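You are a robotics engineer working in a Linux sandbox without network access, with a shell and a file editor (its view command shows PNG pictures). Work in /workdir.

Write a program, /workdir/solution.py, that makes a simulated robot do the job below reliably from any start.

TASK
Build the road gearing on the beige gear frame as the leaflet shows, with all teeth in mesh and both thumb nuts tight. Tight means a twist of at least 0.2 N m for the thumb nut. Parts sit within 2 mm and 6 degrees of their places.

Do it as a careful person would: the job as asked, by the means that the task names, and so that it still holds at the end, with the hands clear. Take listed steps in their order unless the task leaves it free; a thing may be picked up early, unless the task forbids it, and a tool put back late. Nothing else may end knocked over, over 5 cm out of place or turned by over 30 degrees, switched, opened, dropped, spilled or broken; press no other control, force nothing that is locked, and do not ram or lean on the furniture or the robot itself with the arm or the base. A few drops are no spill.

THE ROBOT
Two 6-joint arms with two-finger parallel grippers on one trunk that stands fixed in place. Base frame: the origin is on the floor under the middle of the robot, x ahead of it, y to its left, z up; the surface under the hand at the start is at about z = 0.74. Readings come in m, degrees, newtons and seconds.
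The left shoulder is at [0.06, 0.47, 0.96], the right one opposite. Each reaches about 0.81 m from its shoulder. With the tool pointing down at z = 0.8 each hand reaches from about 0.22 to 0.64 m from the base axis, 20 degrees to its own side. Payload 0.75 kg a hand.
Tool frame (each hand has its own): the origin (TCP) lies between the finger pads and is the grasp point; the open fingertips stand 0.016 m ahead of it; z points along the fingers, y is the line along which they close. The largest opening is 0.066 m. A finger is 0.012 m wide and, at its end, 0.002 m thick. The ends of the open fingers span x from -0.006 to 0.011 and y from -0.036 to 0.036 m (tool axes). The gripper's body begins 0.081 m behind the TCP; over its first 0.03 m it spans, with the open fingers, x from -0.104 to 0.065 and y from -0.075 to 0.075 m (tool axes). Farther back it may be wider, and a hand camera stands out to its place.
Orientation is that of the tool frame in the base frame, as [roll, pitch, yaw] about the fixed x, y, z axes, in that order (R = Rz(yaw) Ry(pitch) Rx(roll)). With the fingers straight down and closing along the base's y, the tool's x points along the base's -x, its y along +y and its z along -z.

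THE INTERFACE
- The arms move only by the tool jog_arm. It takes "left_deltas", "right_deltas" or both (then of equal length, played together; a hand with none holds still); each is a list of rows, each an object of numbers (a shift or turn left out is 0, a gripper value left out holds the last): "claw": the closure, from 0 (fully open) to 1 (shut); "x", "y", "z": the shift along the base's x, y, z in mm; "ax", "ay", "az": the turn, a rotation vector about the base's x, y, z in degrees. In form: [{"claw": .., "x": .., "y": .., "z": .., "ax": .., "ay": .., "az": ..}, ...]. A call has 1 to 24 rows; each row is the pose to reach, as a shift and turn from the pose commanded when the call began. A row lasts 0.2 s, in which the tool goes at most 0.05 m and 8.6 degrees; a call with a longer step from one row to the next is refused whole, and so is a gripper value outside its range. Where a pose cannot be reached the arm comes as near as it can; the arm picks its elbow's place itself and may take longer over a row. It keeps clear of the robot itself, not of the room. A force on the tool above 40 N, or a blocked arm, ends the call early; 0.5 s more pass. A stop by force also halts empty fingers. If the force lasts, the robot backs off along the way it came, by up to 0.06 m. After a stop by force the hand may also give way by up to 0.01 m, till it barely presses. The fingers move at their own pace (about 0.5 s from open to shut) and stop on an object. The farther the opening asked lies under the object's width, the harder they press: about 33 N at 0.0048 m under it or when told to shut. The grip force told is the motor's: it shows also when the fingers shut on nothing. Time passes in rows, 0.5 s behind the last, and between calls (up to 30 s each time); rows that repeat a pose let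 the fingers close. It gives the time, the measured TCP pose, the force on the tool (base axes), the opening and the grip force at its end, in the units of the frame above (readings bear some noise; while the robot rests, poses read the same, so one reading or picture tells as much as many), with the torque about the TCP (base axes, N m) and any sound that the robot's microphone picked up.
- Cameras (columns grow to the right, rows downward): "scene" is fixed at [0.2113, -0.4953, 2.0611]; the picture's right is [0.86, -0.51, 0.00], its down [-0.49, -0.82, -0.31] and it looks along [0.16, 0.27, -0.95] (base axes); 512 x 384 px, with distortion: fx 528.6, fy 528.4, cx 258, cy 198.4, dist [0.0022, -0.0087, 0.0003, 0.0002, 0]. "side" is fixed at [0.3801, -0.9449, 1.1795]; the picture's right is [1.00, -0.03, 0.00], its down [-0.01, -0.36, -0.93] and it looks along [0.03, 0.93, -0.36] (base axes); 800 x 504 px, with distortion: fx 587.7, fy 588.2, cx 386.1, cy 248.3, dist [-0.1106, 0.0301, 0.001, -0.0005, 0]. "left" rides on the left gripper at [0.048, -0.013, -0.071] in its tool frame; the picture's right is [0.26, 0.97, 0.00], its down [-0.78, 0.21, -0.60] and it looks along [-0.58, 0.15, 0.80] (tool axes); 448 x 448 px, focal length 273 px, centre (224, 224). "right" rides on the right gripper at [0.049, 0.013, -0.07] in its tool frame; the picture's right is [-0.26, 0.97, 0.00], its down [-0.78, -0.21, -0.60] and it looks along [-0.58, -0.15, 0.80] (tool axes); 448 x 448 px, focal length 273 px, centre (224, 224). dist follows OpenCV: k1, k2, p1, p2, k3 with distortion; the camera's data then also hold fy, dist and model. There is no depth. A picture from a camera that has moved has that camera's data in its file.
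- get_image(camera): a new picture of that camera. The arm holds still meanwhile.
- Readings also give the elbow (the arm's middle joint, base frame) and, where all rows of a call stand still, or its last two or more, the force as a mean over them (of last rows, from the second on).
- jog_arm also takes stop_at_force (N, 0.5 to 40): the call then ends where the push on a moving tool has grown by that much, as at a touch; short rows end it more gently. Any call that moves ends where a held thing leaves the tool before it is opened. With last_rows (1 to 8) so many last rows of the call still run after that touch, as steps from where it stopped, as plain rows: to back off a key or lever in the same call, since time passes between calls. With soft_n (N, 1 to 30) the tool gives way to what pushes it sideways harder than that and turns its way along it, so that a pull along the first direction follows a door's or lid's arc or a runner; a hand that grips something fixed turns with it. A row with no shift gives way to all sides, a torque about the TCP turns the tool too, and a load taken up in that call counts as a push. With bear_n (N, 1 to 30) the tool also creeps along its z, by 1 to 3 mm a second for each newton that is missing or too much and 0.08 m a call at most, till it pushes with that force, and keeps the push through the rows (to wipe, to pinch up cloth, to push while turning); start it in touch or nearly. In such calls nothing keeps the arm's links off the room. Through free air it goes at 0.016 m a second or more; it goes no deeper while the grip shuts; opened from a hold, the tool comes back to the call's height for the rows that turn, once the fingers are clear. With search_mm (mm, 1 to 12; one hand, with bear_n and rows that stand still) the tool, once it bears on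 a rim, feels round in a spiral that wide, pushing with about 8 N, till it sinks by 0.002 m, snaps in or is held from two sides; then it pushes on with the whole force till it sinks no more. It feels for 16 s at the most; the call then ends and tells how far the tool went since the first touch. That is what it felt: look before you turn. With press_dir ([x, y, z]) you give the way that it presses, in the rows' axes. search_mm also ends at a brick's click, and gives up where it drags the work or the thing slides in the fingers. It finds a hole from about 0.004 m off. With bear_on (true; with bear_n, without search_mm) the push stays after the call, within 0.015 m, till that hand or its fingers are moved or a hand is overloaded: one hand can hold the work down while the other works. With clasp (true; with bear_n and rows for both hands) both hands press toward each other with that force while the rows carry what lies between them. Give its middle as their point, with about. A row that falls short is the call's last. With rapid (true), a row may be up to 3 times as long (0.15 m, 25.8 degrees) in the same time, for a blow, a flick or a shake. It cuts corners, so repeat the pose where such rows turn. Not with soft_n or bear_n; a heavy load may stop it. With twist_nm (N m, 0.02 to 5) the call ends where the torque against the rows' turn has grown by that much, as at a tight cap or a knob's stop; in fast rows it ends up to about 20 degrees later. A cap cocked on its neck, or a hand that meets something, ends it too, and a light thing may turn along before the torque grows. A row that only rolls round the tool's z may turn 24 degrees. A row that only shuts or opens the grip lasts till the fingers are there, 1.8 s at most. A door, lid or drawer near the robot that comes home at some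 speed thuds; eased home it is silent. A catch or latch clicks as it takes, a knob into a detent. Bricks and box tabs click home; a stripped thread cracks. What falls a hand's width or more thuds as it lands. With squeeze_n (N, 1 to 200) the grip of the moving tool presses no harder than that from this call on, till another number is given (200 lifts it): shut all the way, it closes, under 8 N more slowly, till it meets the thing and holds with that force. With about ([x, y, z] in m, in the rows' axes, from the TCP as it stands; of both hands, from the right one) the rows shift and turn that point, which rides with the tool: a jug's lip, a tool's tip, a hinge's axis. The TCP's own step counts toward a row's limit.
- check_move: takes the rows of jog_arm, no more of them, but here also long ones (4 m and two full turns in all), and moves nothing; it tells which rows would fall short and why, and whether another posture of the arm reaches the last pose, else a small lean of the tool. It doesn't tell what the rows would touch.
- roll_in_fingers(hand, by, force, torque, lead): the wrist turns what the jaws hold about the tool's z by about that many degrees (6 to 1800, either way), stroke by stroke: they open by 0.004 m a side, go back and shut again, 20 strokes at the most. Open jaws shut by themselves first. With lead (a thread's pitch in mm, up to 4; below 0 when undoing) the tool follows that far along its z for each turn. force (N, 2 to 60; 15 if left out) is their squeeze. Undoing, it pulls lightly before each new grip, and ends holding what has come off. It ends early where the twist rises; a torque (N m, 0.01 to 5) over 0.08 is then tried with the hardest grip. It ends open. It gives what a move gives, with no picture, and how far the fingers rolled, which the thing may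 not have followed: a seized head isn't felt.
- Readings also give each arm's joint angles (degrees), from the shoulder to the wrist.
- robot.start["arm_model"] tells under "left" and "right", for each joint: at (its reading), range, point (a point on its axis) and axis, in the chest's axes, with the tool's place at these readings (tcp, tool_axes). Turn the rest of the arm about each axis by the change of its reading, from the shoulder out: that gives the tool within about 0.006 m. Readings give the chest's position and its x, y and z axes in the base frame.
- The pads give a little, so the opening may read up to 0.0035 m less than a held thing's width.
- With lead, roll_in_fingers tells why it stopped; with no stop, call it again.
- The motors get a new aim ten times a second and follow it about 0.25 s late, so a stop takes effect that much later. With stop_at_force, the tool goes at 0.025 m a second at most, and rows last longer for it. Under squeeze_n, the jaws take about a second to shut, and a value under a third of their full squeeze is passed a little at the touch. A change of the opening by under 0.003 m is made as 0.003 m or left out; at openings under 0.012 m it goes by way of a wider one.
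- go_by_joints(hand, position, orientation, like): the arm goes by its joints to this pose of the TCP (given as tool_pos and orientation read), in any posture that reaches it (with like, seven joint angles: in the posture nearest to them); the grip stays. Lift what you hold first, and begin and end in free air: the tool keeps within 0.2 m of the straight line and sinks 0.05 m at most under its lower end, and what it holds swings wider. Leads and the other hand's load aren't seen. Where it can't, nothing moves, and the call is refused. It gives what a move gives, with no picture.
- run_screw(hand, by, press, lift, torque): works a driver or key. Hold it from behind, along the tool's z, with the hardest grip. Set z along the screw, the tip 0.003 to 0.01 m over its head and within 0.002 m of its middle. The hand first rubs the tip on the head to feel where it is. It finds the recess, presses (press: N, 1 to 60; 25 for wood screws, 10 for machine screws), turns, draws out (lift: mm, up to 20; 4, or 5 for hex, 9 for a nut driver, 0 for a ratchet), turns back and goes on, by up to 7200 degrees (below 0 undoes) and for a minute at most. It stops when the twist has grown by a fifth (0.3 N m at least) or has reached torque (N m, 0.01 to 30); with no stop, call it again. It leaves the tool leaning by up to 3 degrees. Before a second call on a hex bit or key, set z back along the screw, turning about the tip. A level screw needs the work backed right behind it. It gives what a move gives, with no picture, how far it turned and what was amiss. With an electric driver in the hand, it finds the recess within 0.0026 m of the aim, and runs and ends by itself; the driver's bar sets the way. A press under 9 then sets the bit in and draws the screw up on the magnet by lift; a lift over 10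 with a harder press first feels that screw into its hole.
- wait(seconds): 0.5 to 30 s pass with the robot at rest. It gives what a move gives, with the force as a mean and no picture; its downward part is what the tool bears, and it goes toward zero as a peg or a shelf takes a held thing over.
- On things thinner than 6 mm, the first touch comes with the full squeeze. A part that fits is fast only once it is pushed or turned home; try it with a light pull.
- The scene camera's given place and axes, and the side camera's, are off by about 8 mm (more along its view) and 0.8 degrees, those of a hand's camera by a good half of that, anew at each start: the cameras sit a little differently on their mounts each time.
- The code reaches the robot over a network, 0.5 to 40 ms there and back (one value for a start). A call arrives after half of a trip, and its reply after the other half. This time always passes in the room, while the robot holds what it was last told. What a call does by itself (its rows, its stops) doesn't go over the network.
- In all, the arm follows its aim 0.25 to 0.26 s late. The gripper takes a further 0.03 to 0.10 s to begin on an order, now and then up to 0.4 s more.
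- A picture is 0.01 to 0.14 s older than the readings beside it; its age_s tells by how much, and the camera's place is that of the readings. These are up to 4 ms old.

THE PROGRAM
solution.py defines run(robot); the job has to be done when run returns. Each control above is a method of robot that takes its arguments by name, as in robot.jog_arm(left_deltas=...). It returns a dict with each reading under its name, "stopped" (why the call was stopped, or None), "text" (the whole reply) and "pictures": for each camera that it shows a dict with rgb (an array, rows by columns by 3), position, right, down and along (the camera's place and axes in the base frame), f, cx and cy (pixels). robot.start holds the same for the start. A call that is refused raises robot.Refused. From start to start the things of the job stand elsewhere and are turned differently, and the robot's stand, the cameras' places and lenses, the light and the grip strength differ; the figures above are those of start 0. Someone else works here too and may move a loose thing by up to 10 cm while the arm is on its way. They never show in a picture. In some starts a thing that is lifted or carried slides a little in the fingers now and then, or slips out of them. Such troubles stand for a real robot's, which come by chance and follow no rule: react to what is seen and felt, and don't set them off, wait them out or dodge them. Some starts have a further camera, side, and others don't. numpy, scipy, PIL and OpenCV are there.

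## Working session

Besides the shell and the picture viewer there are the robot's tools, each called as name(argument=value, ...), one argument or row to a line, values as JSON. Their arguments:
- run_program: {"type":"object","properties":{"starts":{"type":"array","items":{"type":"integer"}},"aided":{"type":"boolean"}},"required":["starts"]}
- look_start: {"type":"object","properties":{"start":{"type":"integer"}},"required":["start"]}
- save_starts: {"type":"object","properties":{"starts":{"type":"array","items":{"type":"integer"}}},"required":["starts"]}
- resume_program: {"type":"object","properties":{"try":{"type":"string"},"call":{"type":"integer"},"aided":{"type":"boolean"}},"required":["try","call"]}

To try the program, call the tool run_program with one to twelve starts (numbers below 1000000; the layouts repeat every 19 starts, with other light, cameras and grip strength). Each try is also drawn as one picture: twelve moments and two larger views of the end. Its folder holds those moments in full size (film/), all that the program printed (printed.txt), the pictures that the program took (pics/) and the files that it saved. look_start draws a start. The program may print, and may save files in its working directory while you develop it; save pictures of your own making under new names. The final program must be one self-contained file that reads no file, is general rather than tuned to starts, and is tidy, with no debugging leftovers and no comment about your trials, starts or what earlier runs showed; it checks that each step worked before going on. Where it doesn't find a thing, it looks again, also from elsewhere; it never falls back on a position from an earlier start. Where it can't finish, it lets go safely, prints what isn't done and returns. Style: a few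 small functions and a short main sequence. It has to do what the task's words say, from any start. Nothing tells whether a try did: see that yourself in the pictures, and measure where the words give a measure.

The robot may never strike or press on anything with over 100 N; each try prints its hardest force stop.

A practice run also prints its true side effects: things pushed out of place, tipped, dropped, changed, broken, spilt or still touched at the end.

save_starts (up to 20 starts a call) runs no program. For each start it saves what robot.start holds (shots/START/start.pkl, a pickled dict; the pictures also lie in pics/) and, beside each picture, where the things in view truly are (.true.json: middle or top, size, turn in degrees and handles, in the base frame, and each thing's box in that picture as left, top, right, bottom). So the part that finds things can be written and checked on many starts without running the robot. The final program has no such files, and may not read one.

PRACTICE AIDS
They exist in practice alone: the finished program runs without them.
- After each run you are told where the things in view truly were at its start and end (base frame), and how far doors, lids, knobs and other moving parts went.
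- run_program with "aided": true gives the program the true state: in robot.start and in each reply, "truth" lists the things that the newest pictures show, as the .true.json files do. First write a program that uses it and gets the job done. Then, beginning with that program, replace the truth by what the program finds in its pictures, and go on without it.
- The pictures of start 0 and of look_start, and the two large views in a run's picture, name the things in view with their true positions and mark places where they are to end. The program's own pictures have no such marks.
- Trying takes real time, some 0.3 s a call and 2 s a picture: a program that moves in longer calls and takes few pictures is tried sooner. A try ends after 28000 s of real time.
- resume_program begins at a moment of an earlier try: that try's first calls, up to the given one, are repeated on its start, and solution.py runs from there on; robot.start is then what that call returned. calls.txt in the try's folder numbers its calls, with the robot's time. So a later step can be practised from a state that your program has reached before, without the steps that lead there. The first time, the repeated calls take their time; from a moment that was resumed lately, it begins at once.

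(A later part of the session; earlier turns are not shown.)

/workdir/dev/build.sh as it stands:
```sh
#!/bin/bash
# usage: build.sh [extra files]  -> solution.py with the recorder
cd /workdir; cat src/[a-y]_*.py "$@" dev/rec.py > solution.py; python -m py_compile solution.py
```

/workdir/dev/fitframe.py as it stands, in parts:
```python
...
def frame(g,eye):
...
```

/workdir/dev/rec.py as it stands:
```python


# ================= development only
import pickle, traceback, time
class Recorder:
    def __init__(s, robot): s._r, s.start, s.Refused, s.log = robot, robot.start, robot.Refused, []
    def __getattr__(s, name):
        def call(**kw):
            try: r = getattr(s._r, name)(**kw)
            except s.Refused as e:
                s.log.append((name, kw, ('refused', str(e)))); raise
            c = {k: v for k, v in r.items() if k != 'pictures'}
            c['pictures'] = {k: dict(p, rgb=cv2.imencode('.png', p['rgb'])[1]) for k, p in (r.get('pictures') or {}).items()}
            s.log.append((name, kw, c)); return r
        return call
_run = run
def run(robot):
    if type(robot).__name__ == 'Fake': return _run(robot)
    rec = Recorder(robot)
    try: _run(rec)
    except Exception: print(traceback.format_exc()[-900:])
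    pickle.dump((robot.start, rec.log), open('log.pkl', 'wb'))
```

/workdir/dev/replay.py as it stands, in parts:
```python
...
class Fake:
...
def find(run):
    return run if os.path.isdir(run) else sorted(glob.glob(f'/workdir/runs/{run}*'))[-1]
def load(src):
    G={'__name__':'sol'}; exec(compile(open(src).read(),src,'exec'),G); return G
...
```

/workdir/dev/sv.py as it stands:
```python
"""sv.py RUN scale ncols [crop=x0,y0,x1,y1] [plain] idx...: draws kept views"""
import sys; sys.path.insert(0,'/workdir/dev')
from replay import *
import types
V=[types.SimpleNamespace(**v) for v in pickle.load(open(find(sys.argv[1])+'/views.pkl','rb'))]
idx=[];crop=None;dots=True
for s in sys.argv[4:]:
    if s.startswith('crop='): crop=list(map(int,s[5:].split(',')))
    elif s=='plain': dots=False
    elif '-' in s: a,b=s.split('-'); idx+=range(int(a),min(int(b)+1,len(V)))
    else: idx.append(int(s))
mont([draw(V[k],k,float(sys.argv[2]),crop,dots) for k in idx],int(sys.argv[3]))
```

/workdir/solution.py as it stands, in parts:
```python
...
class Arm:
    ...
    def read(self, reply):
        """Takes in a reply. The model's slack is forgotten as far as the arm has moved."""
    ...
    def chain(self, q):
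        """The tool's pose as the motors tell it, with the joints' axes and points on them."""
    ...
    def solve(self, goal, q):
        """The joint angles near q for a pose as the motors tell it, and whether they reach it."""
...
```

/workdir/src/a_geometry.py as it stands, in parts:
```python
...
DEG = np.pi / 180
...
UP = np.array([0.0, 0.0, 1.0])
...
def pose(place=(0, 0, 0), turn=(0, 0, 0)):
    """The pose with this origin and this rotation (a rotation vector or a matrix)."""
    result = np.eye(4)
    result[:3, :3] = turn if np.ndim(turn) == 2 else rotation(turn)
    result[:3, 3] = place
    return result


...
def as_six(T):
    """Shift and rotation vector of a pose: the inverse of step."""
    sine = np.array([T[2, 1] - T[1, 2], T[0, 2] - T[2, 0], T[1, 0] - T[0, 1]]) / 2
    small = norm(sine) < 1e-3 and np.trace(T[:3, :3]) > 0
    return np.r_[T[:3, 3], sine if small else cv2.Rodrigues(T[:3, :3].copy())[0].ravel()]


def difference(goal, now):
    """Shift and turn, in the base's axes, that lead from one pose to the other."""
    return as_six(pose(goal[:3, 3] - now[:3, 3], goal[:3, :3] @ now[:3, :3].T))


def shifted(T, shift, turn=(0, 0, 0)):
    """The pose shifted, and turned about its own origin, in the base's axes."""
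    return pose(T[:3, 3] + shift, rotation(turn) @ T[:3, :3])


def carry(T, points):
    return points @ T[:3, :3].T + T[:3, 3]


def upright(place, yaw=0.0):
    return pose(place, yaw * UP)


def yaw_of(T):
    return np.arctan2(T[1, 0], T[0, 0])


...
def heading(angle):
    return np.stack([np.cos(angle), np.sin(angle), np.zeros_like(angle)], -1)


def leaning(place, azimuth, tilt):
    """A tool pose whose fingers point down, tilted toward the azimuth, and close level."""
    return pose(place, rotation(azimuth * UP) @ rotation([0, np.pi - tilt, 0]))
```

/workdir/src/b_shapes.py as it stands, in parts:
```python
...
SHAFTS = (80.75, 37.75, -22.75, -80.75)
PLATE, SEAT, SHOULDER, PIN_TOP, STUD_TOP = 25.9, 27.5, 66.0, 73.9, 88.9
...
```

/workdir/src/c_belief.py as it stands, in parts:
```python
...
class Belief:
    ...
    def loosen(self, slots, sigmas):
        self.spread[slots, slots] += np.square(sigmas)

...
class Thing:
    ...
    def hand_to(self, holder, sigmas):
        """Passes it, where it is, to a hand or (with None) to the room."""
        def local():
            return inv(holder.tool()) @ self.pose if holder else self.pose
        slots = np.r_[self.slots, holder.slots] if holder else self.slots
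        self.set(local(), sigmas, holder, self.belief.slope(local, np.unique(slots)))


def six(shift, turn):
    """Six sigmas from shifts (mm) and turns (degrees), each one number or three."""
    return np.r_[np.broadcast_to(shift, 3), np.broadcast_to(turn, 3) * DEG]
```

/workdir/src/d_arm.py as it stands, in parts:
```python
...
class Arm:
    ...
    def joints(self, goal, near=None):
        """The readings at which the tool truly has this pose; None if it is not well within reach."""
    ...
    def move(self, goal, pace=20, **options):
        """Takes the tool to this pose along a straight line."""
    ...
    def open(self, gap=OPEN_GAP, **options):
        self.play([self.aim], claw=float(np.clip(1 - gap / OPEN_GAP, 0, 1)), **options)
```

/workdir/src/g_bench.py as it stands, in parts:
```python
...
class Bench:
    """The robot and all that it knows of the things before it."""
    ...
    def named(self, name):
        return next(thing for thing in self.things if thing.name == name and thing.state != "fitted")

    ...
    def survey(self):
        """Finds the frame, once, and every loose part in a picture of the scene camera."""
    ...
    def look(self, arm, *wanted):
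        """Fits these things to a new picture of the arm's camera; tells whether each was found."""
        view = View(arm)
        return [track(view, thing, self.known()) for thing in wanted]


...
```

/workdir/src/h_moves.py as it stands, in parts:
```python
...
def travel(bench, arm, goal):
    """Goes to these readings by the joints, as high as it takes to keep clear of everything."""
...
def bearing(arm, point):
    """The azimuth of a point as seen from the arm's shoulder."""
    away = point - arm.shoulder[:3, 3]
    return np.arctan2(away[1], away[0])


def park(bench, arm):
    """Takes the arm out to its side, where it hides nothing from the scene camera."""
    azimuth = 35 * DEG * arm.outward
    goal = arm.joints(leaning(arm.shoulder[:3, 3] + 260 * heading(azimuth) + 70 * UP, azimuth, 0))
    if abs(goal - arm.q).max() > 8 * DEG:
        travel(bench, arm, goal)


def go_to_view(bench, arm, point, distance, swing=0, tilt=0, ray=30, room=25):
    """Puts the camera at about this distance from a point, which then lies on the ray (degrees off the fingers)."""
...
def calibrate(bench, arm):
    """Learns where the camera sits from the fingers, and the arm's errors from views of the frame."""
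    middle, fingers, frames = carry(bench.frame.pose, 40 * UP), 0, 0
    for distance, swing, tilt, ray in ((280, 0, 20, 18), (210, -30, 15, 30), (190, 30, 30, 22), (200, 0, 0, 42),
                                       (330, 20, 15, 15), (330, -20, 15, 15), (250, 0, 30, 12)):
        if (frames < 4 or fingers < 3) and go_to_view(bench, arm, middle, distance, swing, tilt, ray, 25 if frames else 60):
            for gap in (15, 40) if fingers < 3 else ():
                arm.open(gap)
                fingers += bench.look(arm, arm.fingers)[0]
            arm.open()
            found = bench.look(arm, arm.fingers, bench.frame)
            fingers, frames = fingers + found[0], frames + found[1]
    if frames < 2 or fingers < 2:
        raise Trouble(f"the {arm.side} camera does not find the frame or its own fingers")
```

View /workdir/v/a.png

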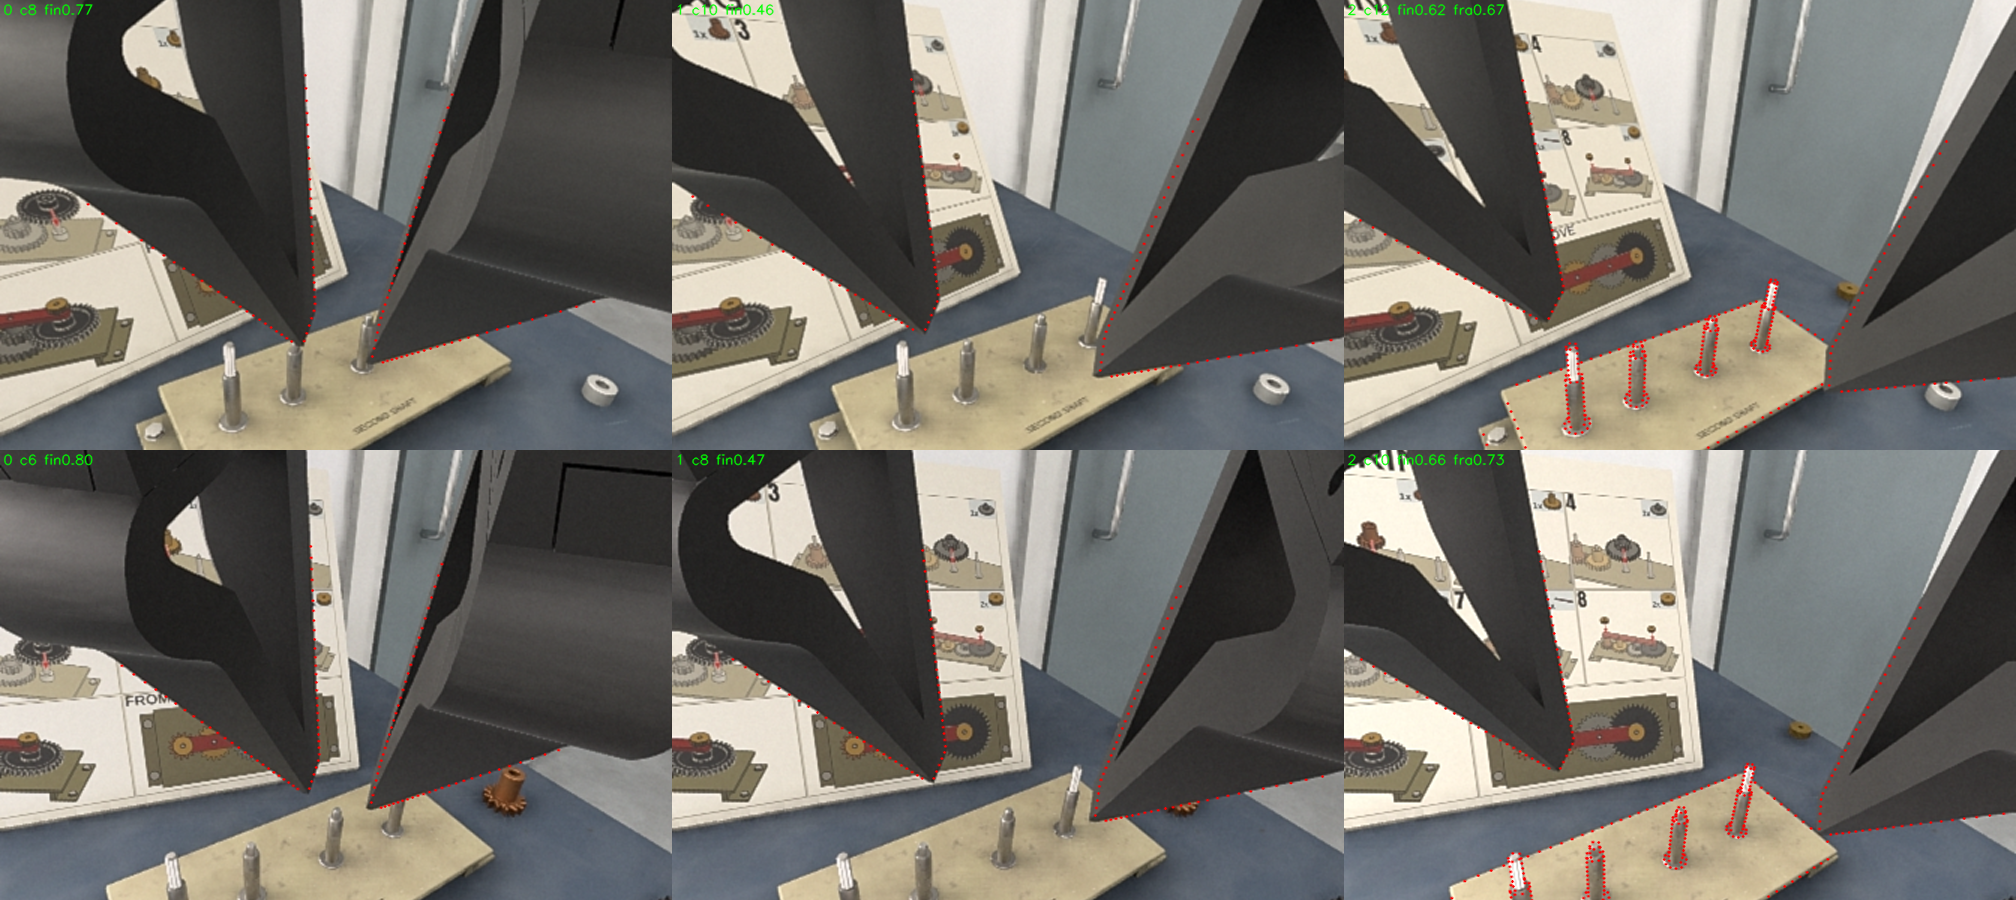

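```bash
cd /workdir; sed -i 's/for gap in (15, 40) if fingers < 3 else ():/for gap in (52, 40) if fingers < 3 else ():/' src/h_moves.py
cat > dev/x2.py <<'E'
np.set_printoptions(precision=1, suppress=True, linewidth=200)
TIP = np.array([3.8, 0, 16])
def grip(place, azimuth, tilt): return leaning(place + 4.9 * np.sin(tilt) * UP, azimuth, tilt) @ pose(-TIP)
def say(tag, arm, thing, ref):
    d = difference(thing.pose, ref) / six(1, 1); l = thing.local
    print(f'{tag:8s} err', d, 'F', np.array(arm.reply[arm.side + '_contact_force']), 'gap %.1f %.0fN' % (arm.gap, arm.reply[arm.side + '_gripper_force']),
          'lag', (arm.aim - arm.q) / DEG, ('inhand ' + str(as_six(inv(arm.l0) @ l) / six(1, 1))) if thing.holder else '')
def run(robot):
    bench = Bench(robot)
    for arm in bench.arms: park(bench, arm)
    bench.survey()
    arm = bench.arms[1]
    calibrate(bench, arm)
    for name, k, floor in (('crank pinion', 0, 12),):
        thing = bench.named(name); tilt = 32 * DEG
        p = thing.pose[:3, 3]
        go_to_view(bench, arm, p + 10 * UP, 170, 0, 15, 22); bench.look(arm, thing)
        az = bearing(arm, p)
        def G(up=0): return grip(thing.pose[:3, 3] + (floor + up) * UP, az, tilt)
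        travel(bench, arm, arm.joints(G(60)))
        arm.open(44)
        for up in (35, 12, 0, 0):
            bench.look(arm, thing); arm.move(G(up)); print('approach', difference(G(up), arm.tool()) / six(1, 1), 'lag', (arm.aim - arm.q) / DEG)
        for i in range(3):
            arm.move(G(), 8); print('settle', difference(G(), arm.tool()) / six(1, 1), 'lag', (arm.aim - arm.q) / DEG)
        bench.look(arm, thing); start = thing.pose
        arm.open(0)
        thing.hand_to(arm, six((1.5, 1.5, 0.7), (2, 2, 2))); arm.held = thing; arm.l0 = thing.local
        bench.look(arm, thing); say('shut', arm, thing, start)
        arm.move(shifted(arm.tool(), 50 * UP))
        bench.belief.loosen(thing.own, six(1, 2)); bench.look(arm, thing); say('lifted', arm, thing, start)
        shaft = carry(bench.frame.pose, np.array([0, SHAFTS[k], 0])); turn = bearing(arm, shaft) - az
        yaw = yaw_of(thing.pose) + turn
        def S(z): return upright(carry(bench.frame.pose, np.array([0, SHAFTS[k], z])), yaw)
        def tool(z): return S(z) @ inv(thing.local)
        travel(bench, arm, arm.joints(shifted(tool(125), -25 * heading(az))))
        for z in (110, 98, 96, 94, 93, 85, 75, 69, 66, 62, 58, 54, 48, 42, 36, 30, 26, 24):
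            bench.belief.loosen(thing.own, six(0.3, 0.7)); bench.look(arm, bench.frame, thing); 
            arm.move(tool(z), 8); say('z %d' % z, arm, thing, S(z))
        bench.belief.loosen(thing.own, six(0.3, 0.7)); bench.look(arm, bench.frame, thing); say('end', arm, thing, S(SEAT))
        arm.open(40); thing.hand_to(None, six((1, 1, 3), 2)); arm.held = None
        bench.look(arm, bench.frame, thing); say('open', arm, thing, S(SEAT))
        arm.move(shifted(arm.tool(), 70 * UP - 20 * heading(az))); bench.look(arm, bench.frame, thing); say('away', arm, thing, S(SEAT))
E
dev/build.sh dev/x2.py
```

```text
(no output)
```

run_program(
  starts=[0],
  aided=true,
)

```text
start 0: the program ran to its end; ended at 80 s after 82 calls; force stops 0; side effects: none; picture: runs/009_start0/film.png
truly, at the start (base frame, m): crank pinion middle [0.449, -0.031, 0.759], turned -155.0 degrees; idler gear middle [0.514, 0.079, 0.759], turned -172.0 degrees; double gear middle [0.394, 0.151, 0.759], turned 166.0 degrees; shaft spacer middle [0.5, -0.332, 0.747], turned 101.0 degrees; final wheel middle [0.401, -0.364, 0.752], turned -38.0 degrees; bridge bar middle [0.364, -0.158, 0.762], turned -82.0 degrees; thumb nut middle [0.644, -0.405, 0.747], turned -86.0 degrees; thumb nut middle [0.455, -0.244, 0.747], turned 88.0 degrees; bar rest middle [0.364, -0.158, 0.749], turned -82.0 degrees
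truly, at the end (base frame, m): crank pinion middle [0.606, -0.057, 0.787], turned -162.0 degrees; idler gear middle [0.514, 0.079, 0.759], turned -172.0 degrees; double gear middle [0.394, 0.151, 0.759], turned 166.0 degrees; shaft spacer middle [0.5, -0.332, 0.747], turned 101.0 degrees; final wheel middle [0.401, -0.364, 0.752], turned -38.0 degrees; bridge bar middle [0.364, -0.158, 0.762], turned -82.0 degrees; thumb nut middle [0.644, -0.405, 0.747], turned -86.0 degrees; thumb nut middle [0.455, -0.244, 0.747], turned 88.0 degrees; leaflet middle [0.81, -0.035, 0.873], turned -78.0 degrees; bar rest middle [0.364, -0.158, 0.749], turned -82.0 degrees
z 93     err [-1.7  0.7 -1.5  0.4  0.5 -0.2] F [ 7.9  5.6 -2.4] gap 20.0 32N lag [ 0.6 -1.8 -1.1 -0.9  0.4  0.7] inhand [ 0.1 -0.5  0.7 -0.3 -0.3  0.5]
z 85     err [ 0.9 -2.5 -0.8 -0.8 -0.6  0.1] F [ 1.8  0.5 -0.3] gap 20.0 33N lag [ 0.5  0.4 -1.8 -0.7  0.8  0.4] inhand [ 0.1 -0.5  0.6 -0.5 -0.3  0.4]
z 75     err [-0.6  1.7  3.8  0.4 -0.  -0.1] F [-6.8 -4.4 -0.8] gap 20.0 32N lag [ 0.2  0.5 -2.8 -0.5  0.8  0.4] inhand [ 0.2 -0.4  0.5 -0.5 -0.3  0.2]
z 69     err [-1.   1.   0.2  0.1 -0.1  0.4] F [0.1 0.3 0.5] gap 20.0 33N lag [ 0.   0.7 -2.2 -1.3  1.2  0.9] inhand [ 0.2 -0.4  0.5 -0.6 -0.3  0.3]
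z 66     err [-0.   0.2  0.   0.4  0.3 -0.5] F [-6.6 -6.5 -1. ] gap 20.0 33N lag [ 0.   0.6 -2.9 -1.2  1.1  1.4] inhand [ 0.2 -0.4  0.6 -0.5 -0.3  0.3]
z 62     err [-0.5  0.1 -0.2 -0.3  0.1  0.6] F [ 0.4 -0.6 -0.4] gap 20.0 33N lag [ 0.1  0.4 -1.6 -1.3  0.6  0.9] inhand [ 0.2 -0.4  0.6 -0.5 -0.3  0.4]
z 58     err [-0.2 -0.2 -0.3  0.5  0.3 -0.6] F [-2.2 -0.6  0.4] gap 20.0 33N lag [ 0.3  0.6 -2.3 -1.3  0.9  1.2] inhand [ 0.2 -0.4  0.6 -0.5 -0.4  0.5]
z 54     err [-0.1 -0.3  0.6 -0.1 -0.   0. ] F [-3.2 -1.4  1.5] gap 20.0 33N lag [ 0.3  0.7 -2.2 -1.   0.8  0.4] inhand [ 0.1 -0.4  0.6 -0.6 -0.2  0.6]
z 48     err [-0.1 -0.1  0.3 -0.2  0.2 -0. ] F [-3.1 -1.6  2.3] gap 20.0 34N lag [ 0.3  0.5 -1.8 -0.9  0.3  0.3] inhand [ 0.  -0.5  0.6 -0.7 -0.1  0.6]
z 42     err [-0.2  0.2 -1.2  0.1  0.1 -0.2] F [-0.3 -0.8  0.3] gap 20.0 33N lag [ 0.3  0.4 -1.9 -0.9  0.5  1.1] inhand [ 0.  -0.5  0.6 -0.8 -0.1  0.7]
z 36     err [-0.5  0.  -1.6  0.   0.1  0.3] F [-1.5 -1.7  0.4] gap 20.0 33N lag [ 0.4  0.5 -2.1 -1.3  0.7  0.8] inhand [ 0.  -0.5  0.5 -0.8  0.1  0.7]
z 30     err [-0.4  0.1  0.3  0.3  0.2 -0.1] F [-2.5 -2.3  1.2] gap 20.0 33N lag [ 0.5  0.6 -2.2 -1.4  0.8  1.5] inhand [-0.1 -0.6  0.6 -0.8  0.2  0.6]
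z 26     err [ 0.   0.1  2.7 -0.   0.1 -0. ] F [-5.2 -4.1  5.1] gap 20.0 33N lag [ 0.5  0.7 -1.7 -1.3  0.3  1.2] inhand [-0.2 -0.7  0.7 -1.   0.2  0.6]
z 24     err [ 0.3  0.4  4.2  0.3  0.  -0.1] F [-9.5 -7.7 12.7] gap 20.0 33N lag [ 0.3  1.1 -1.9 -0.9  0.2  0.7] inhand [-0.1 -0.6  0.6 -1.   0.   0.5]
end      err [ 0.1  0.1  1.  -0.2 -0.1 -0. ] F [-9.5 -7.7 12.7] gap 20.0 33N lag [ 0.3  1.1 -1.9 -0.9  0.2  0.7] inhand [-0.1 -0.9  0.7 -1.5 -0.2  0.6]
open     err [-1.1 -0.1  0.3 -1.   3.1 -3.4] F [1.8 3.1 0.8] gap 39.8 0N lag [-0.2  1.2 -2.  -1.2  0.5  1. ] 
away     err [-1.3 -0.2  0.4 -0.9  2.9 -2.9] F [ 6.5  4.8 -1. ] gap 40.0 0N lag [-0.2 -1.2 -1.4 -0.7  1.2  0.4]
```

```bash
cd /workdir; python dev/replay.py 009_start0; python dev/sv.py 009_start0 0.9 5 7-22 24 27 30 33
```

```text
approach [-0.1  0.4  0.6 -0.6 -0.4  0.3] lag [ 0.1  0.5 -0.9 -3.   0.5  2.6]
approach [-4.3 -2.7 -4.5 -0.7  0.3  0.2] lag [ 0.5  0.5 -1.7 -1.8  0.3  1.9]
approach [ 1.5  4.4  2.9  0.4 -0.5  0.2] lag [ 0.6  0.6 -1.4 -2.   0.4  2.1]
approach [-3.  -0.3 -0.9  0.3 -0.2  0.1] lag [ 0.6  0.3 -2.  -2.2 -0.1  2.4]
settle [ 1.2  3.1  4.1  0.3 -0.5  0. ] lag [ 0.6 -1.2 -1.2 -2.8  0.5  2.9]
settle [-1.4  0.2  0.   0.1 -0.4  0.1] lag [ 0.6 -1.4 -1.9 -2.7 -0.   2.7]
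settle [-0.4  2.2  1.2  0.3 -0.3  0.2] lag [ 0.6 -1.3 -0.8 -2.6  0.1  2.5]
shut     err [ 0.  -0.5  0.6 -0.4 -0.4  0.6] F [3.5 2.5 0.1] gap 20.0 33N lag [ 0.4 -1.2 -1.  -2.4  0.2  2.3] inhand [ 0.  -0.5  0.7 -0.4 -0.4  0.6]
lifted   err [-2.7 -4.3 44.4 -1.   0.9  0.2] F [ 0.1 -0.1 -4.5] gap 20.0 33N lag [ 0.5 -1.5 -2.2 -1.6  0.4  1.4] inhand [-0.1 -0.5  0.7 -0.3 -0.2  0.7]
z 110    err [ 0.1 -5.6 -4.6 -0.4  0.7 -1.5] F [-7.6 -5.1 -1.6] gap 20.0 33N lag [ 0.5  0.3 -2.8 -0.6  0.4  0.1] inhand [ 0.1 -0.5  0.7 -0.3 -0.4  0.5]
z 98     err [ 2.  -2.1 -2.   0.3 -0.2 -1.3] F [ 0.1  0.7 -0.1] gap 20.0 34N lag [ 0.6  0.4 -2.1 -0.6  0.8  0.2] inhand [ 0.1 -0.5  0.7 -0.3 -0.4  0.4]
z 96     err [-2.4 -1.  -4.9 -0.3  0.8 -0.1] F [-7.3 -6.3 -0.8] gap 20.0 33N lag [ 0.6  0.2 -3.2 -0.9  0.6  0.3] inhand [ 0.1 -0.5  0.8 -0.2 -0.7  0.2]
z 94     err [ 1.9 -4.4 -4.6 -1.4 -0.2 -0. ] F [ 8.9  6.  -2.6] gap 20.0 33N lag [ 0.6 -2.2 -1.4 -1.  -0.2  0.7] inhand [ 0.1 -0.5  0.6 -0.4 -0.3  0.3]
z 93     err [-1.7  0.7 -1.5  0.4  0.5 -0.2] F [ 7.9  5.6 -2.4] gap 20.0 32N lag [ 0.6 -2.  -1.9 -0.8 -0.   0.4] inhand [ 0.1 -0.5  0.7 -0.4 -0.3  0.4]
z 85     err [ 0.9 -2.5 -0.8 -0.8 -0.6  0.2] F [ 1.8  0.5 -0.3] gap 20.0 33N lag [ 0.5  0.2 -2.5 -0.5  0.4  0.3] inhand [ 0.2 -0.5  0.6 -0.6 -0.3  0.3]
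z 75     err [-0.6  1.7  3.8  0.5 -0.  -0. ] F [-6.8 -4.4 -0.8] gap 20.0 32N lag [ 0.3  0.3 -3.6 -0.6  0.4  0.4] inhand [ 0.2 -0.4  0.5 -0.5 -0.2  0.2]
z 69     err [-1.   0.9  0.2  0.1 -0.1  0.4] F [0.1 0.3 0.5] gap 20.0 33N lag [ 0.2  0.5 -3.  -1.2  0.9  0.9] inhand [ 0.2 -0.4  0.5 -0.6 -0.2  0.2]
z 66     err [ 0.   0.2  0.1  0.3  0.3 -0.5] F [-6.6 -6.5 -1. ] gap 20.0 33N lag [ 0.2  0.4 -3.6 -1.2  0.7  1.2] inhand [ 0.2 -0.4  0.6 -0.6 -0.3  0.2]
z 62     err [-0.4  0.1 -0.2 -0.3  0.1  0.6] F [ 0.4 -0.6 -0.4] gap 20.0 33N lag [ 0.2  0.1 -2.2 -1.2  0.1  0.9] inhand [ 0.2 -0.4  0.5 -0.6 -0.3  0.3]
z 58     err [-0.2 -0.2 -0.3  0.5  0.4 -0.6] F [-2.2 -0.6  0.4] gap 20.0 33N lag [ 0.4  0.2 -2.8 -1.3  0.3  1.3] inhand [ 0.2 -0.4  0.6 -0.5 -0.4  0.4]
z 54     err [-0.1 -0.3  0.7  0.  -0.  -0.1] F [-3.2 -1.4  1.5] gap 20.0 33N lag [ 0.5  0.6 -3.1 -0.9  0.4  0.4] inhand [ 0.1 -0.5  0.6 -0.5 -0.2  0.4]
z 48     err [-0.1 -0.1  0.4 -0.2  0.2 -0. ] F [-3.1 -1.6  2.3] gap 20.0 34N lag [ 0.5  0.4 -2.3 -0.8 -0.2  0.4] inhand [ 0.  -0.5  0.6 -0.7 -0.1  0.5]
z 42     err [-0.2  0.2 -1.2  0.1  0.1 -0.2] F [-0.3 -0.8  0.3] gap 20.0 33N lag [ 0.4  0.3 -2.4 -0.8  0.   1. ] inhand [ 0.  -0.5  0.6 -0.8 -0.1  0.6]
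z 36     err [-0.5  0.  -1.7  0.   0.1  0.4] F [-1.5 -1.7  0.4] gap 20.0 33N lag [ 0.5  0.3 -2.5 -1.3  0.1  1. ] inhand [ 0.  -0.5  0.5 -0.9  0.1  0.6]
z 30     err [-0.4  0.1  0.3  0.3  0.2 -0.1] F [-2.5 -2.3  1.2] gap 20.0 33N lag [ 0.6  0.5 -2.7 -1.4  0.3  1.6] inhand [-0.1 -0.6  0.6 -0.8  0.2  0.5]
z 26     err [ 0.   0.1  2.7 -0.   0.1  0. ] F [-5.2 -4.1  5.1] gap 20.0 33N lag [ 0.6  0.6 -2.2 -1.4 -0.3  1.6] inhand [-0.2 -0.7  0.7 -1.   0.3  0.5]
z 24     err [ 0.3  0.4  4.2  0.3  0.  -0.1] F [-9.5 -7.7 12.7] gap 20.0 33N lag [ 0.5  1.  -2.4 -1.1 -0.4  1. ] inhand [-0.1 -0.6  0.6 -1.1  0.1  0.4]
end      err [ 0.1  0.1  1.  -0.2 -0.2 -0.1] F [-9.5 -7.7 12.7] gap 20.0 33N lag [ 0.5  1.  -2.4 -1.1 -0.4  1. ] inhand [-0.  -0.9  0.7 -1.5 -0.2  0.4]
open     err [-3.9  6.9  1.6  0.1 -0.3  0.6] F [1.8 3.1 0.8] gap 39.8 0N lag [-0.1  1.  -2.4 -1.4 -0.   1.2] 
away     err [ 0.2  0.8  0.6  1.1 -0.3  3.2] F [ 6.5  4.8 -1. ] gap 40.0 0N lag [-0.2 -1.3 -1.8 -0.9  0.8  0.6] 
0 c7 r fing 0.93 n110 d8.5/0.5
1 c9 r fing 0.94 n110 d0.1/0.0
2 c11 r fing 0.94 n105 d0.0/0.0 | fram 0.72 n290 d16.7/2.2
3 c14 r fing 0.92 n105 d0.0/0.0 | fram 0.77 n160 d1.2/0.7
4 c17 r fing 0.92 n105 d0.0/0.0 | fram 0.78 n249 d0.5/0.4
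5 c20 r fing 0.94 n105 d0.0/0.0 | fram 0.77 n207 d0.5/0.1
6 c22 r pini 0.84 n131 d7.4/0.5
7 c25 r pini 0.66 n130 d2.3/0.3
8 c27 r pini 0.65 n128 d0.4/0.3
9 c29 r pini 0.68 n128 d0.5/0.0
10 c31 r pini 0.71 n129 d0.3/0.1
11 c36 r pini 0.66 n129 d0.2/0.1
12 c38 r pini 0.76 n83 d0.8/0.9
13 c40 r pini 0.72 n85 d0.1/0.3
14 c42 r fram 0.73 n134 d1.3/0.2 | pini 0.74 n85 d0.2/0.3
15 c44 r fram 0.73 n108 d0.9/0.1 | pini 0.71 n85 d0.0/0.1
16 c46 r fram 0.71 n100 d0.8/0.2 | pini 0.69 n84 d0.1/0.4
17 c48 r fram 0.71 n103 d0.1/0.1 | pini 0.70 n84 d0.2/0.5
18 c50 r fram 0.70 n102 d0.3/0.1 | pini 0.64 n85 d0.1/0.1
19 c52 r fram 0.68 n100 d0.4/0.1 | pini 0.68 n84 d0.2/0.2
20 c54 r fram 0.69 n100 d0.3/0.2 | pini 0.63 n84 d0.1/0.2
21 c56 r fram 0.71 n93 d0.2/0.0 | pini 0.69 n84 d0.1/0.1
22 c58 r fram 0.69 n87 d0.3/0.1 | pini 0.69 n84 d0.1/0.1
23 c60 r fram 0.63 n85 d0.1/0.1 | pini 0.70 n84 d0.1/0.2
24 c62 r fram 0.67 n82 d0.2/0.1 | pini 0.71 n83 d0.1/0.1
25 c64 r fram 0.62 n80 d0.4/0.2 | pini 0.68 n85 d0.1/0.1
26 c66 r fram 0.64 n78 d0.4/0.1 | pini 0.70 n84 d0.1/0.3
27 c68 r fram 0.62 n76 d0.7/0.1 | pini 0.68 n79 d0.1/0.2
28 c70 r fram 0.64 n59 d0.4/0.2 | pini 0.67 n79 d0.1/0.2
29 c72 r fram 0.71 n51 d0.2/0.1 | pini 0.69 n80 d0.1/0.1
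30 c74 r fram 0.70 n54 d0.3/0.0 | pini 0.69 n80 d0.3/0.2
31 c76 r fram 0.68 n52 d0.3/0.1 | pini 0.69 n79 d0.3/0.3
32 c78 r fram 0.65 n57 d0.3/0.0 | pini 0.71 n78 d0.3/0.5
33 c80 r fram 0.63 n63 d0.3/0.0 | pini FAIL 0.36 n107 d3.3/10.9
34 c82 r fram 0.71 n91 d0.3/0.2 | pini 0.66 n116 d7.4/3.0
```

View /workdir/v/a.png

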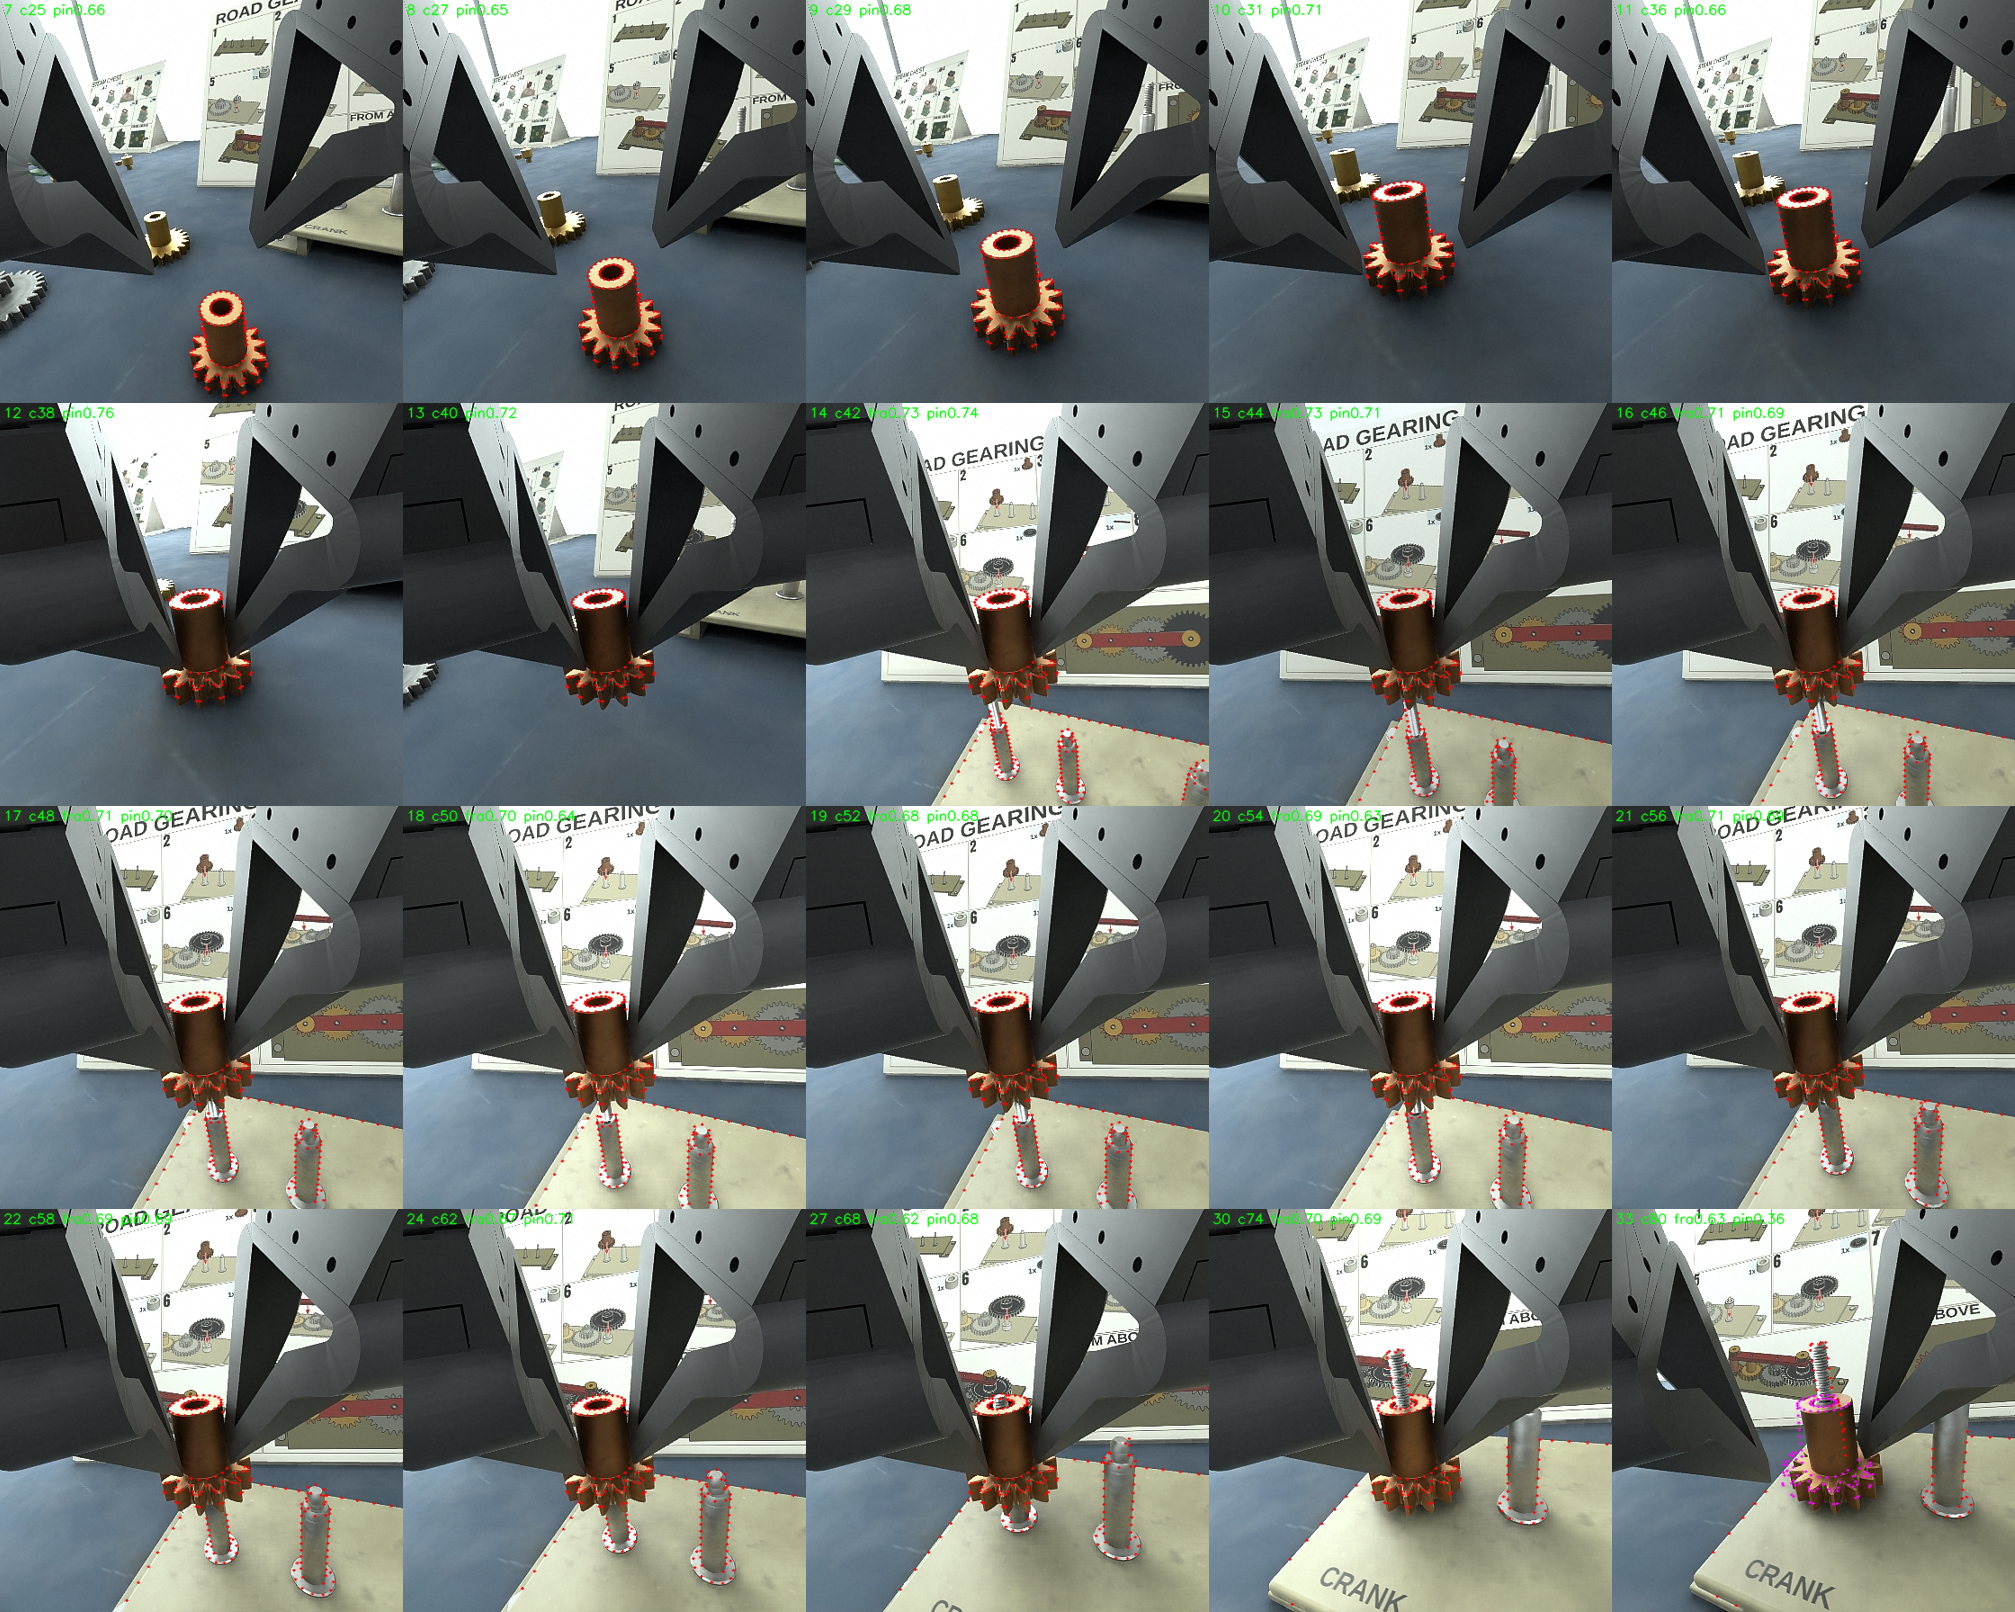

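```bash
cd /workdir; cat > dev/lagdata.py <<'E'
import sys; sys.path.insert(0,'/workdir/dev')
from replay import *
def series(run,side):
    run=find(run); G=load(f'{run}/solution.py'); robot=Fake(run); arm=G['Arm'](robot,G['Belief'](),side)
    cmd=arm.chain(arm.q)[0]; aim=arm.q; out=[]
    for i,(n,k,r) in enumerate(robot.log):
        if isinstance(r,tuple) or side+'_tool_pos' not in r: continue
        rows=[]
        if side+'_deltas' in k:
            for row in k[side+'_deltas']:
                T=G['shifted'](cmd,[row.get(a,0) for a in 'xyz'],np.radians([row.get('a'+a,0) for a in 'xyz'])); aim=arm.solve(T,aim)[0]; rows.append(aim)
            cmd=T
        arm.read(r); T,ax,pt=arm.chain(arm.q)
        tau=np.cross(ax,T[:3,3]-pt)@np.array(r[side+'_contact_force'])/1000+ax@np.array(r[side+'_torque'])
        out.append(dict(i=i,q=arm.q,aim=aim,cmd=cmd,T=T,tau=tau,rows=np.array(rows),load=arm.load,text=r['text']))
    return arm,G,out
if __name__=='__main__':
    from scipy.optimize import least_squares
    arm,G,S=series(sys.argv[1],sys.argv[2]); n=int(sys.argv[3]); S2=S[:n]
    def lags(v): return np.array([arm.solve(G['shifted'](s['cmd'],v[:3])@G['pose']((0,0,0),v[3:6]/100),s['aim'])[0]-s['q'] for s in S2])*57.3
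    tau=np.array([s['tau'] for s in S2]); L=np.array([s['load'] for s in S2])
    def res(v): return (lags(v)+tau*v[6:12]+L*v[12:18]).ravel()
    f=least_squares(lambda v:np.r_[res(v),v[12:18]*.01],np.zeros(18),loss='soft_l1',f_scale=.2); print(f.x[:6],f.x[6:12],f.x[12:],res(f.x).reshape(-1,6).std(0))
    E=lags(f.x)
    for k in range(1,len(S2)): print(S2[k]['i'],'dq',np.degrees(S2[k]['q']-S2[k-1]['q']).round(1),'lag',E[k],'tau',tau[k],len(S2[k]['rows']))
E
python dev/lagdata.py 009_start0 right 33
```

```text
[ 0.6 -0.9  6.  -1.2 -1.4  0.3] [ 0.2  0.1  0.4 -0.1 -0.2  6.6] [-0.   0.1  0.1  0.7  1.1  0. ] [0.2 0.8 0.2 0.3 0.2 0.3]
1 dq [0. 0. 0. 0. 0. 0.] lag [-0.2 -0.6 -0.4  0.   0.   0. ] tau [-0.5  0.1  0.4 -0.2  0.2  0. ] 0
2 dq [-73.6 -17.9  27.3   0.5 -10.5 -38.8] lag [-0.8 -0.7 -0.1  0.2 -0.2 -0.4] tau [-0.   0.2 -0.7 -0.  -0.5  0. ] 14
4 dq [ 69.   44.6 -35.9  -0.7 -28.2   2.4] lag [-0.1 -0.4 -1.2  0.2  0.   0.1] tau [ 0.5  0.1  1.4  0.2  1.  -0. ] 21
5 dq [-0.   0.2 -0.5  0.1  0.2  0. ] lag [-0.1 -0.7 -0.8  0.1 -0.2  0.1] tau [ 0.  -0.1  1.2 -0.   0.9  0. ] 1
7 dq [-0.   0.  -0.   0.2  0.  -0. ] lag [-0.1 -0.7 -0.7 -0.1 -0.2  0.1] tau [-0.3  0.8  1.6 -0.1  0.9 -0. ] 1
9 dq [ 0.  -0.  -0.   0.1  0.   0.1] lag [-0.1 -0.7 -0.7 -0.2 -0.2  0. ] tau [ 0.1 -0.  -0.3  0.  -0.2 -0. ] 1
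11 dq [  5.   16.3 -14.2 -10.9   7.2  40.4] lag [ 0.2 -0.3 -1.5 -0.3  0.6  0.5] tau [-0.3  0.8  1.9  0.1  1.3 -0. ] 6
12 dq [ 0.   0.1 -0.1 -0.2  0.1  0.2] lag [ 0.2 -0.4 -1.4 -0.1  0.5  0.3] tau [-0.5  1.   1.9 -0.   1.2 -0. ] 1
14 dq [ -17.8   -7.9   19.    39.8  -17.6 -100. ] lag [-0.3 -0.5 -0.2 -0.   0.1  0.3] tau [ 0.3  0.2  0.6 -0.   0.3 -0. ] 15
15 dq [-0.   0.1 -0.1 -0.2  0.2  0.2] lag [-0.3 -0.6 -0.2  0.2 -0.1  0.1] tau [ 0.1 -1.  -0.5  0.1 -0.   0. ] 1
17 dq [ 11.5  13.6 -28.9 -29.6  33.4  60.3] lag [ 0.2 -0.3 -1.2  0.1  0.3  0.3] tau [-0.1  0.4  1.1 -0.   0.8 -0. ] 11
18 dq [ 0.   0.3 -0.3  0.   0.3 -0. ] lag [ 0.2 -0.6 -0.9  0.   0.   0.3] tau [-0.6  0.9  1.7 -0.2  1.2 -0. ] 1
20 dq [ 16.4  -9.6  26.4   0.3 -31.   -1.3] lag [-0.1 -2.1  0.2  0.  -0.5  0.1] tau [-0.5  0.1 -1.4 -0.2 -1.  -0. ] 6
22 dq [ -0.1  -1.7   5.9  -0.4 -22.1   1.3] lag [-0.4 -2.1  0.1  0.3 -0.6  0. ] tau [-0.   0.4 -1.1 -0.  -0.7 -0. ] 4
23 dq [-0.  -0.1  0.1 -0.3 -0.2  0.4] lag [-0.4 -2.   0.   0.6 -0.4 -0.4] tau [ 0.3  0.8 -1.   0.1 -0.7  0. ] 1
25 dq [-0.4  2.6  0.5  0.5 -3.5 -0.9] lag [-0.3 -0.4 -0.1 -0.8 -0.2  0.5] tau [ 0.2 -0.5 -0.4  0.1 -0.1  0.1] 3
27 dq [ 0.   2.8 -1.1 -1.4 -2.2  1.1] lag [ 0.1 -0.5 -0.9  0.5 -0.4 -0.4] tau [ 0.1 -0.7  1.   0.   0.7 -0. ] 3
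29 dq [-0.   1.2  1.5 -0.2 -1.5  0.1] lag [ 0.2 -0.3 -0.2  0.3 -0.2 -0.2] tau [ 0.2 -0.6 -0.9  0.  -0.3  0. ] 2
31 dq [-0.   0.5 -1.9 -0.   1.2 -0.1] lag [ 0.2 -0.6 -0.5 -0.  -0.5  0.3] tau [-0.4 -0.3  0.8 -0.   0.5 -0. ] 2
32 dq [ 0.  -0.1  1.4  0.6 -1.1 -0.5] lag [ 0.2 -2.1 -0.1 -0.5 -0.1  0.6] tau [ 0.   0.1 -1.4  0.  -0.7  0. ] 3
33 dq [ 0.   0.  -1.  -0.1  0.7  0.2] lag [ 0.2 -2.2 -0.6 -0.4 -0.3  0.5] tau [ 0.1  1.7  1.  -0.   0.3 -0.1] 2
34 dq [ 0.  -0.1  0.6 -0.6 -0.3  0.6] lag [ 0.2 -2.1  0.2 -0.4 -0.5  0.4] tau [ 0.2  0.4 -1.  -0.  -0.6 -0.1] 3
36 dq [ 0.2 -0.1  0.2 -0.3 -0.1  0.2] lag [-0.  -2.  -0.  -0.1 -0.3  0.2] tau [-0.5 -0.8 -1.5 -0.1 -0.6  0. ] 1
38 dq [-0.1 -5.5  0.   0.7  6.7 -0.2] lag [ 0.1 -2.4 -1.1  0.1 -0.1 -0.2] tau [-0.1  2.6  1.5 -0.   0.4 -0. ] 5
40 dq [-12.3   8.6 -32.1   1.1  22.8  -1.1] lag [-0.2 -0.7 -1.  -0.  -0.2 -0.1] tau [0.7 1.  1.4 0.2 0.9 0. ] 10
42 dq [  0.6   8.4 -13.1  -0.4   5.1   0.9] lag [ 0.2 -0.7 -1.2  0.3 -0.3 -0.4] tau [0.3 1.9 2.5 0.1 1.7 0. ] 5
44 dq [ 0.1  0.4  1.3  0.1 -2.9 -0.2] lag [ 0.3 -0.5 -0.9  0.2  0.2 -0.3] tau [ 0.3  0.1 -0.   0.1 -0.   0. ] 4
46 dq [ 0.   1.  -1.5  1.1  2.1 -1.6] lag [ 0.2 -0.8 -1.1 -0.  -0.1 -0.2] tau [-0.5  1.5  2.4 -0.1  1.7  0. ] 3
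48 dq [ 0.  -0.2  0.9 -1.8 -1.4  0.3] lag [ 0.2 -3.1  0.5 -0.1 -0.8  0.2] tau [-0.3  0.7 -1.3 -0.  -1.5 -0. ] 3
50 dq [ 0.  -0.6  0.9  1.7 -0.8 -0. ] lag [ 0.2 -2.9  0.1  0.1 -0.5 -0. ] tau [-0.2  0.7 -1.1 -0.  -1.4  0. ] 2
52 dq [ 0.   0.   1.5 -1.4 -1.9 -0.1] lag [ 0.1 -0.7 -0.5  0.4 -0.2 -0.4] tau [-0.5  0.1 -0.2 -0.1 -0.2  0. ] 5
54 dq [-0.   0.7 -0.2  1.5 -0.6 -0.3] lag [-0.2 -0.6 -1.5  0.6 -0.2 -0.4] tau [0.4 1.6 2.3 0.1 1.6 0. ] 4
```

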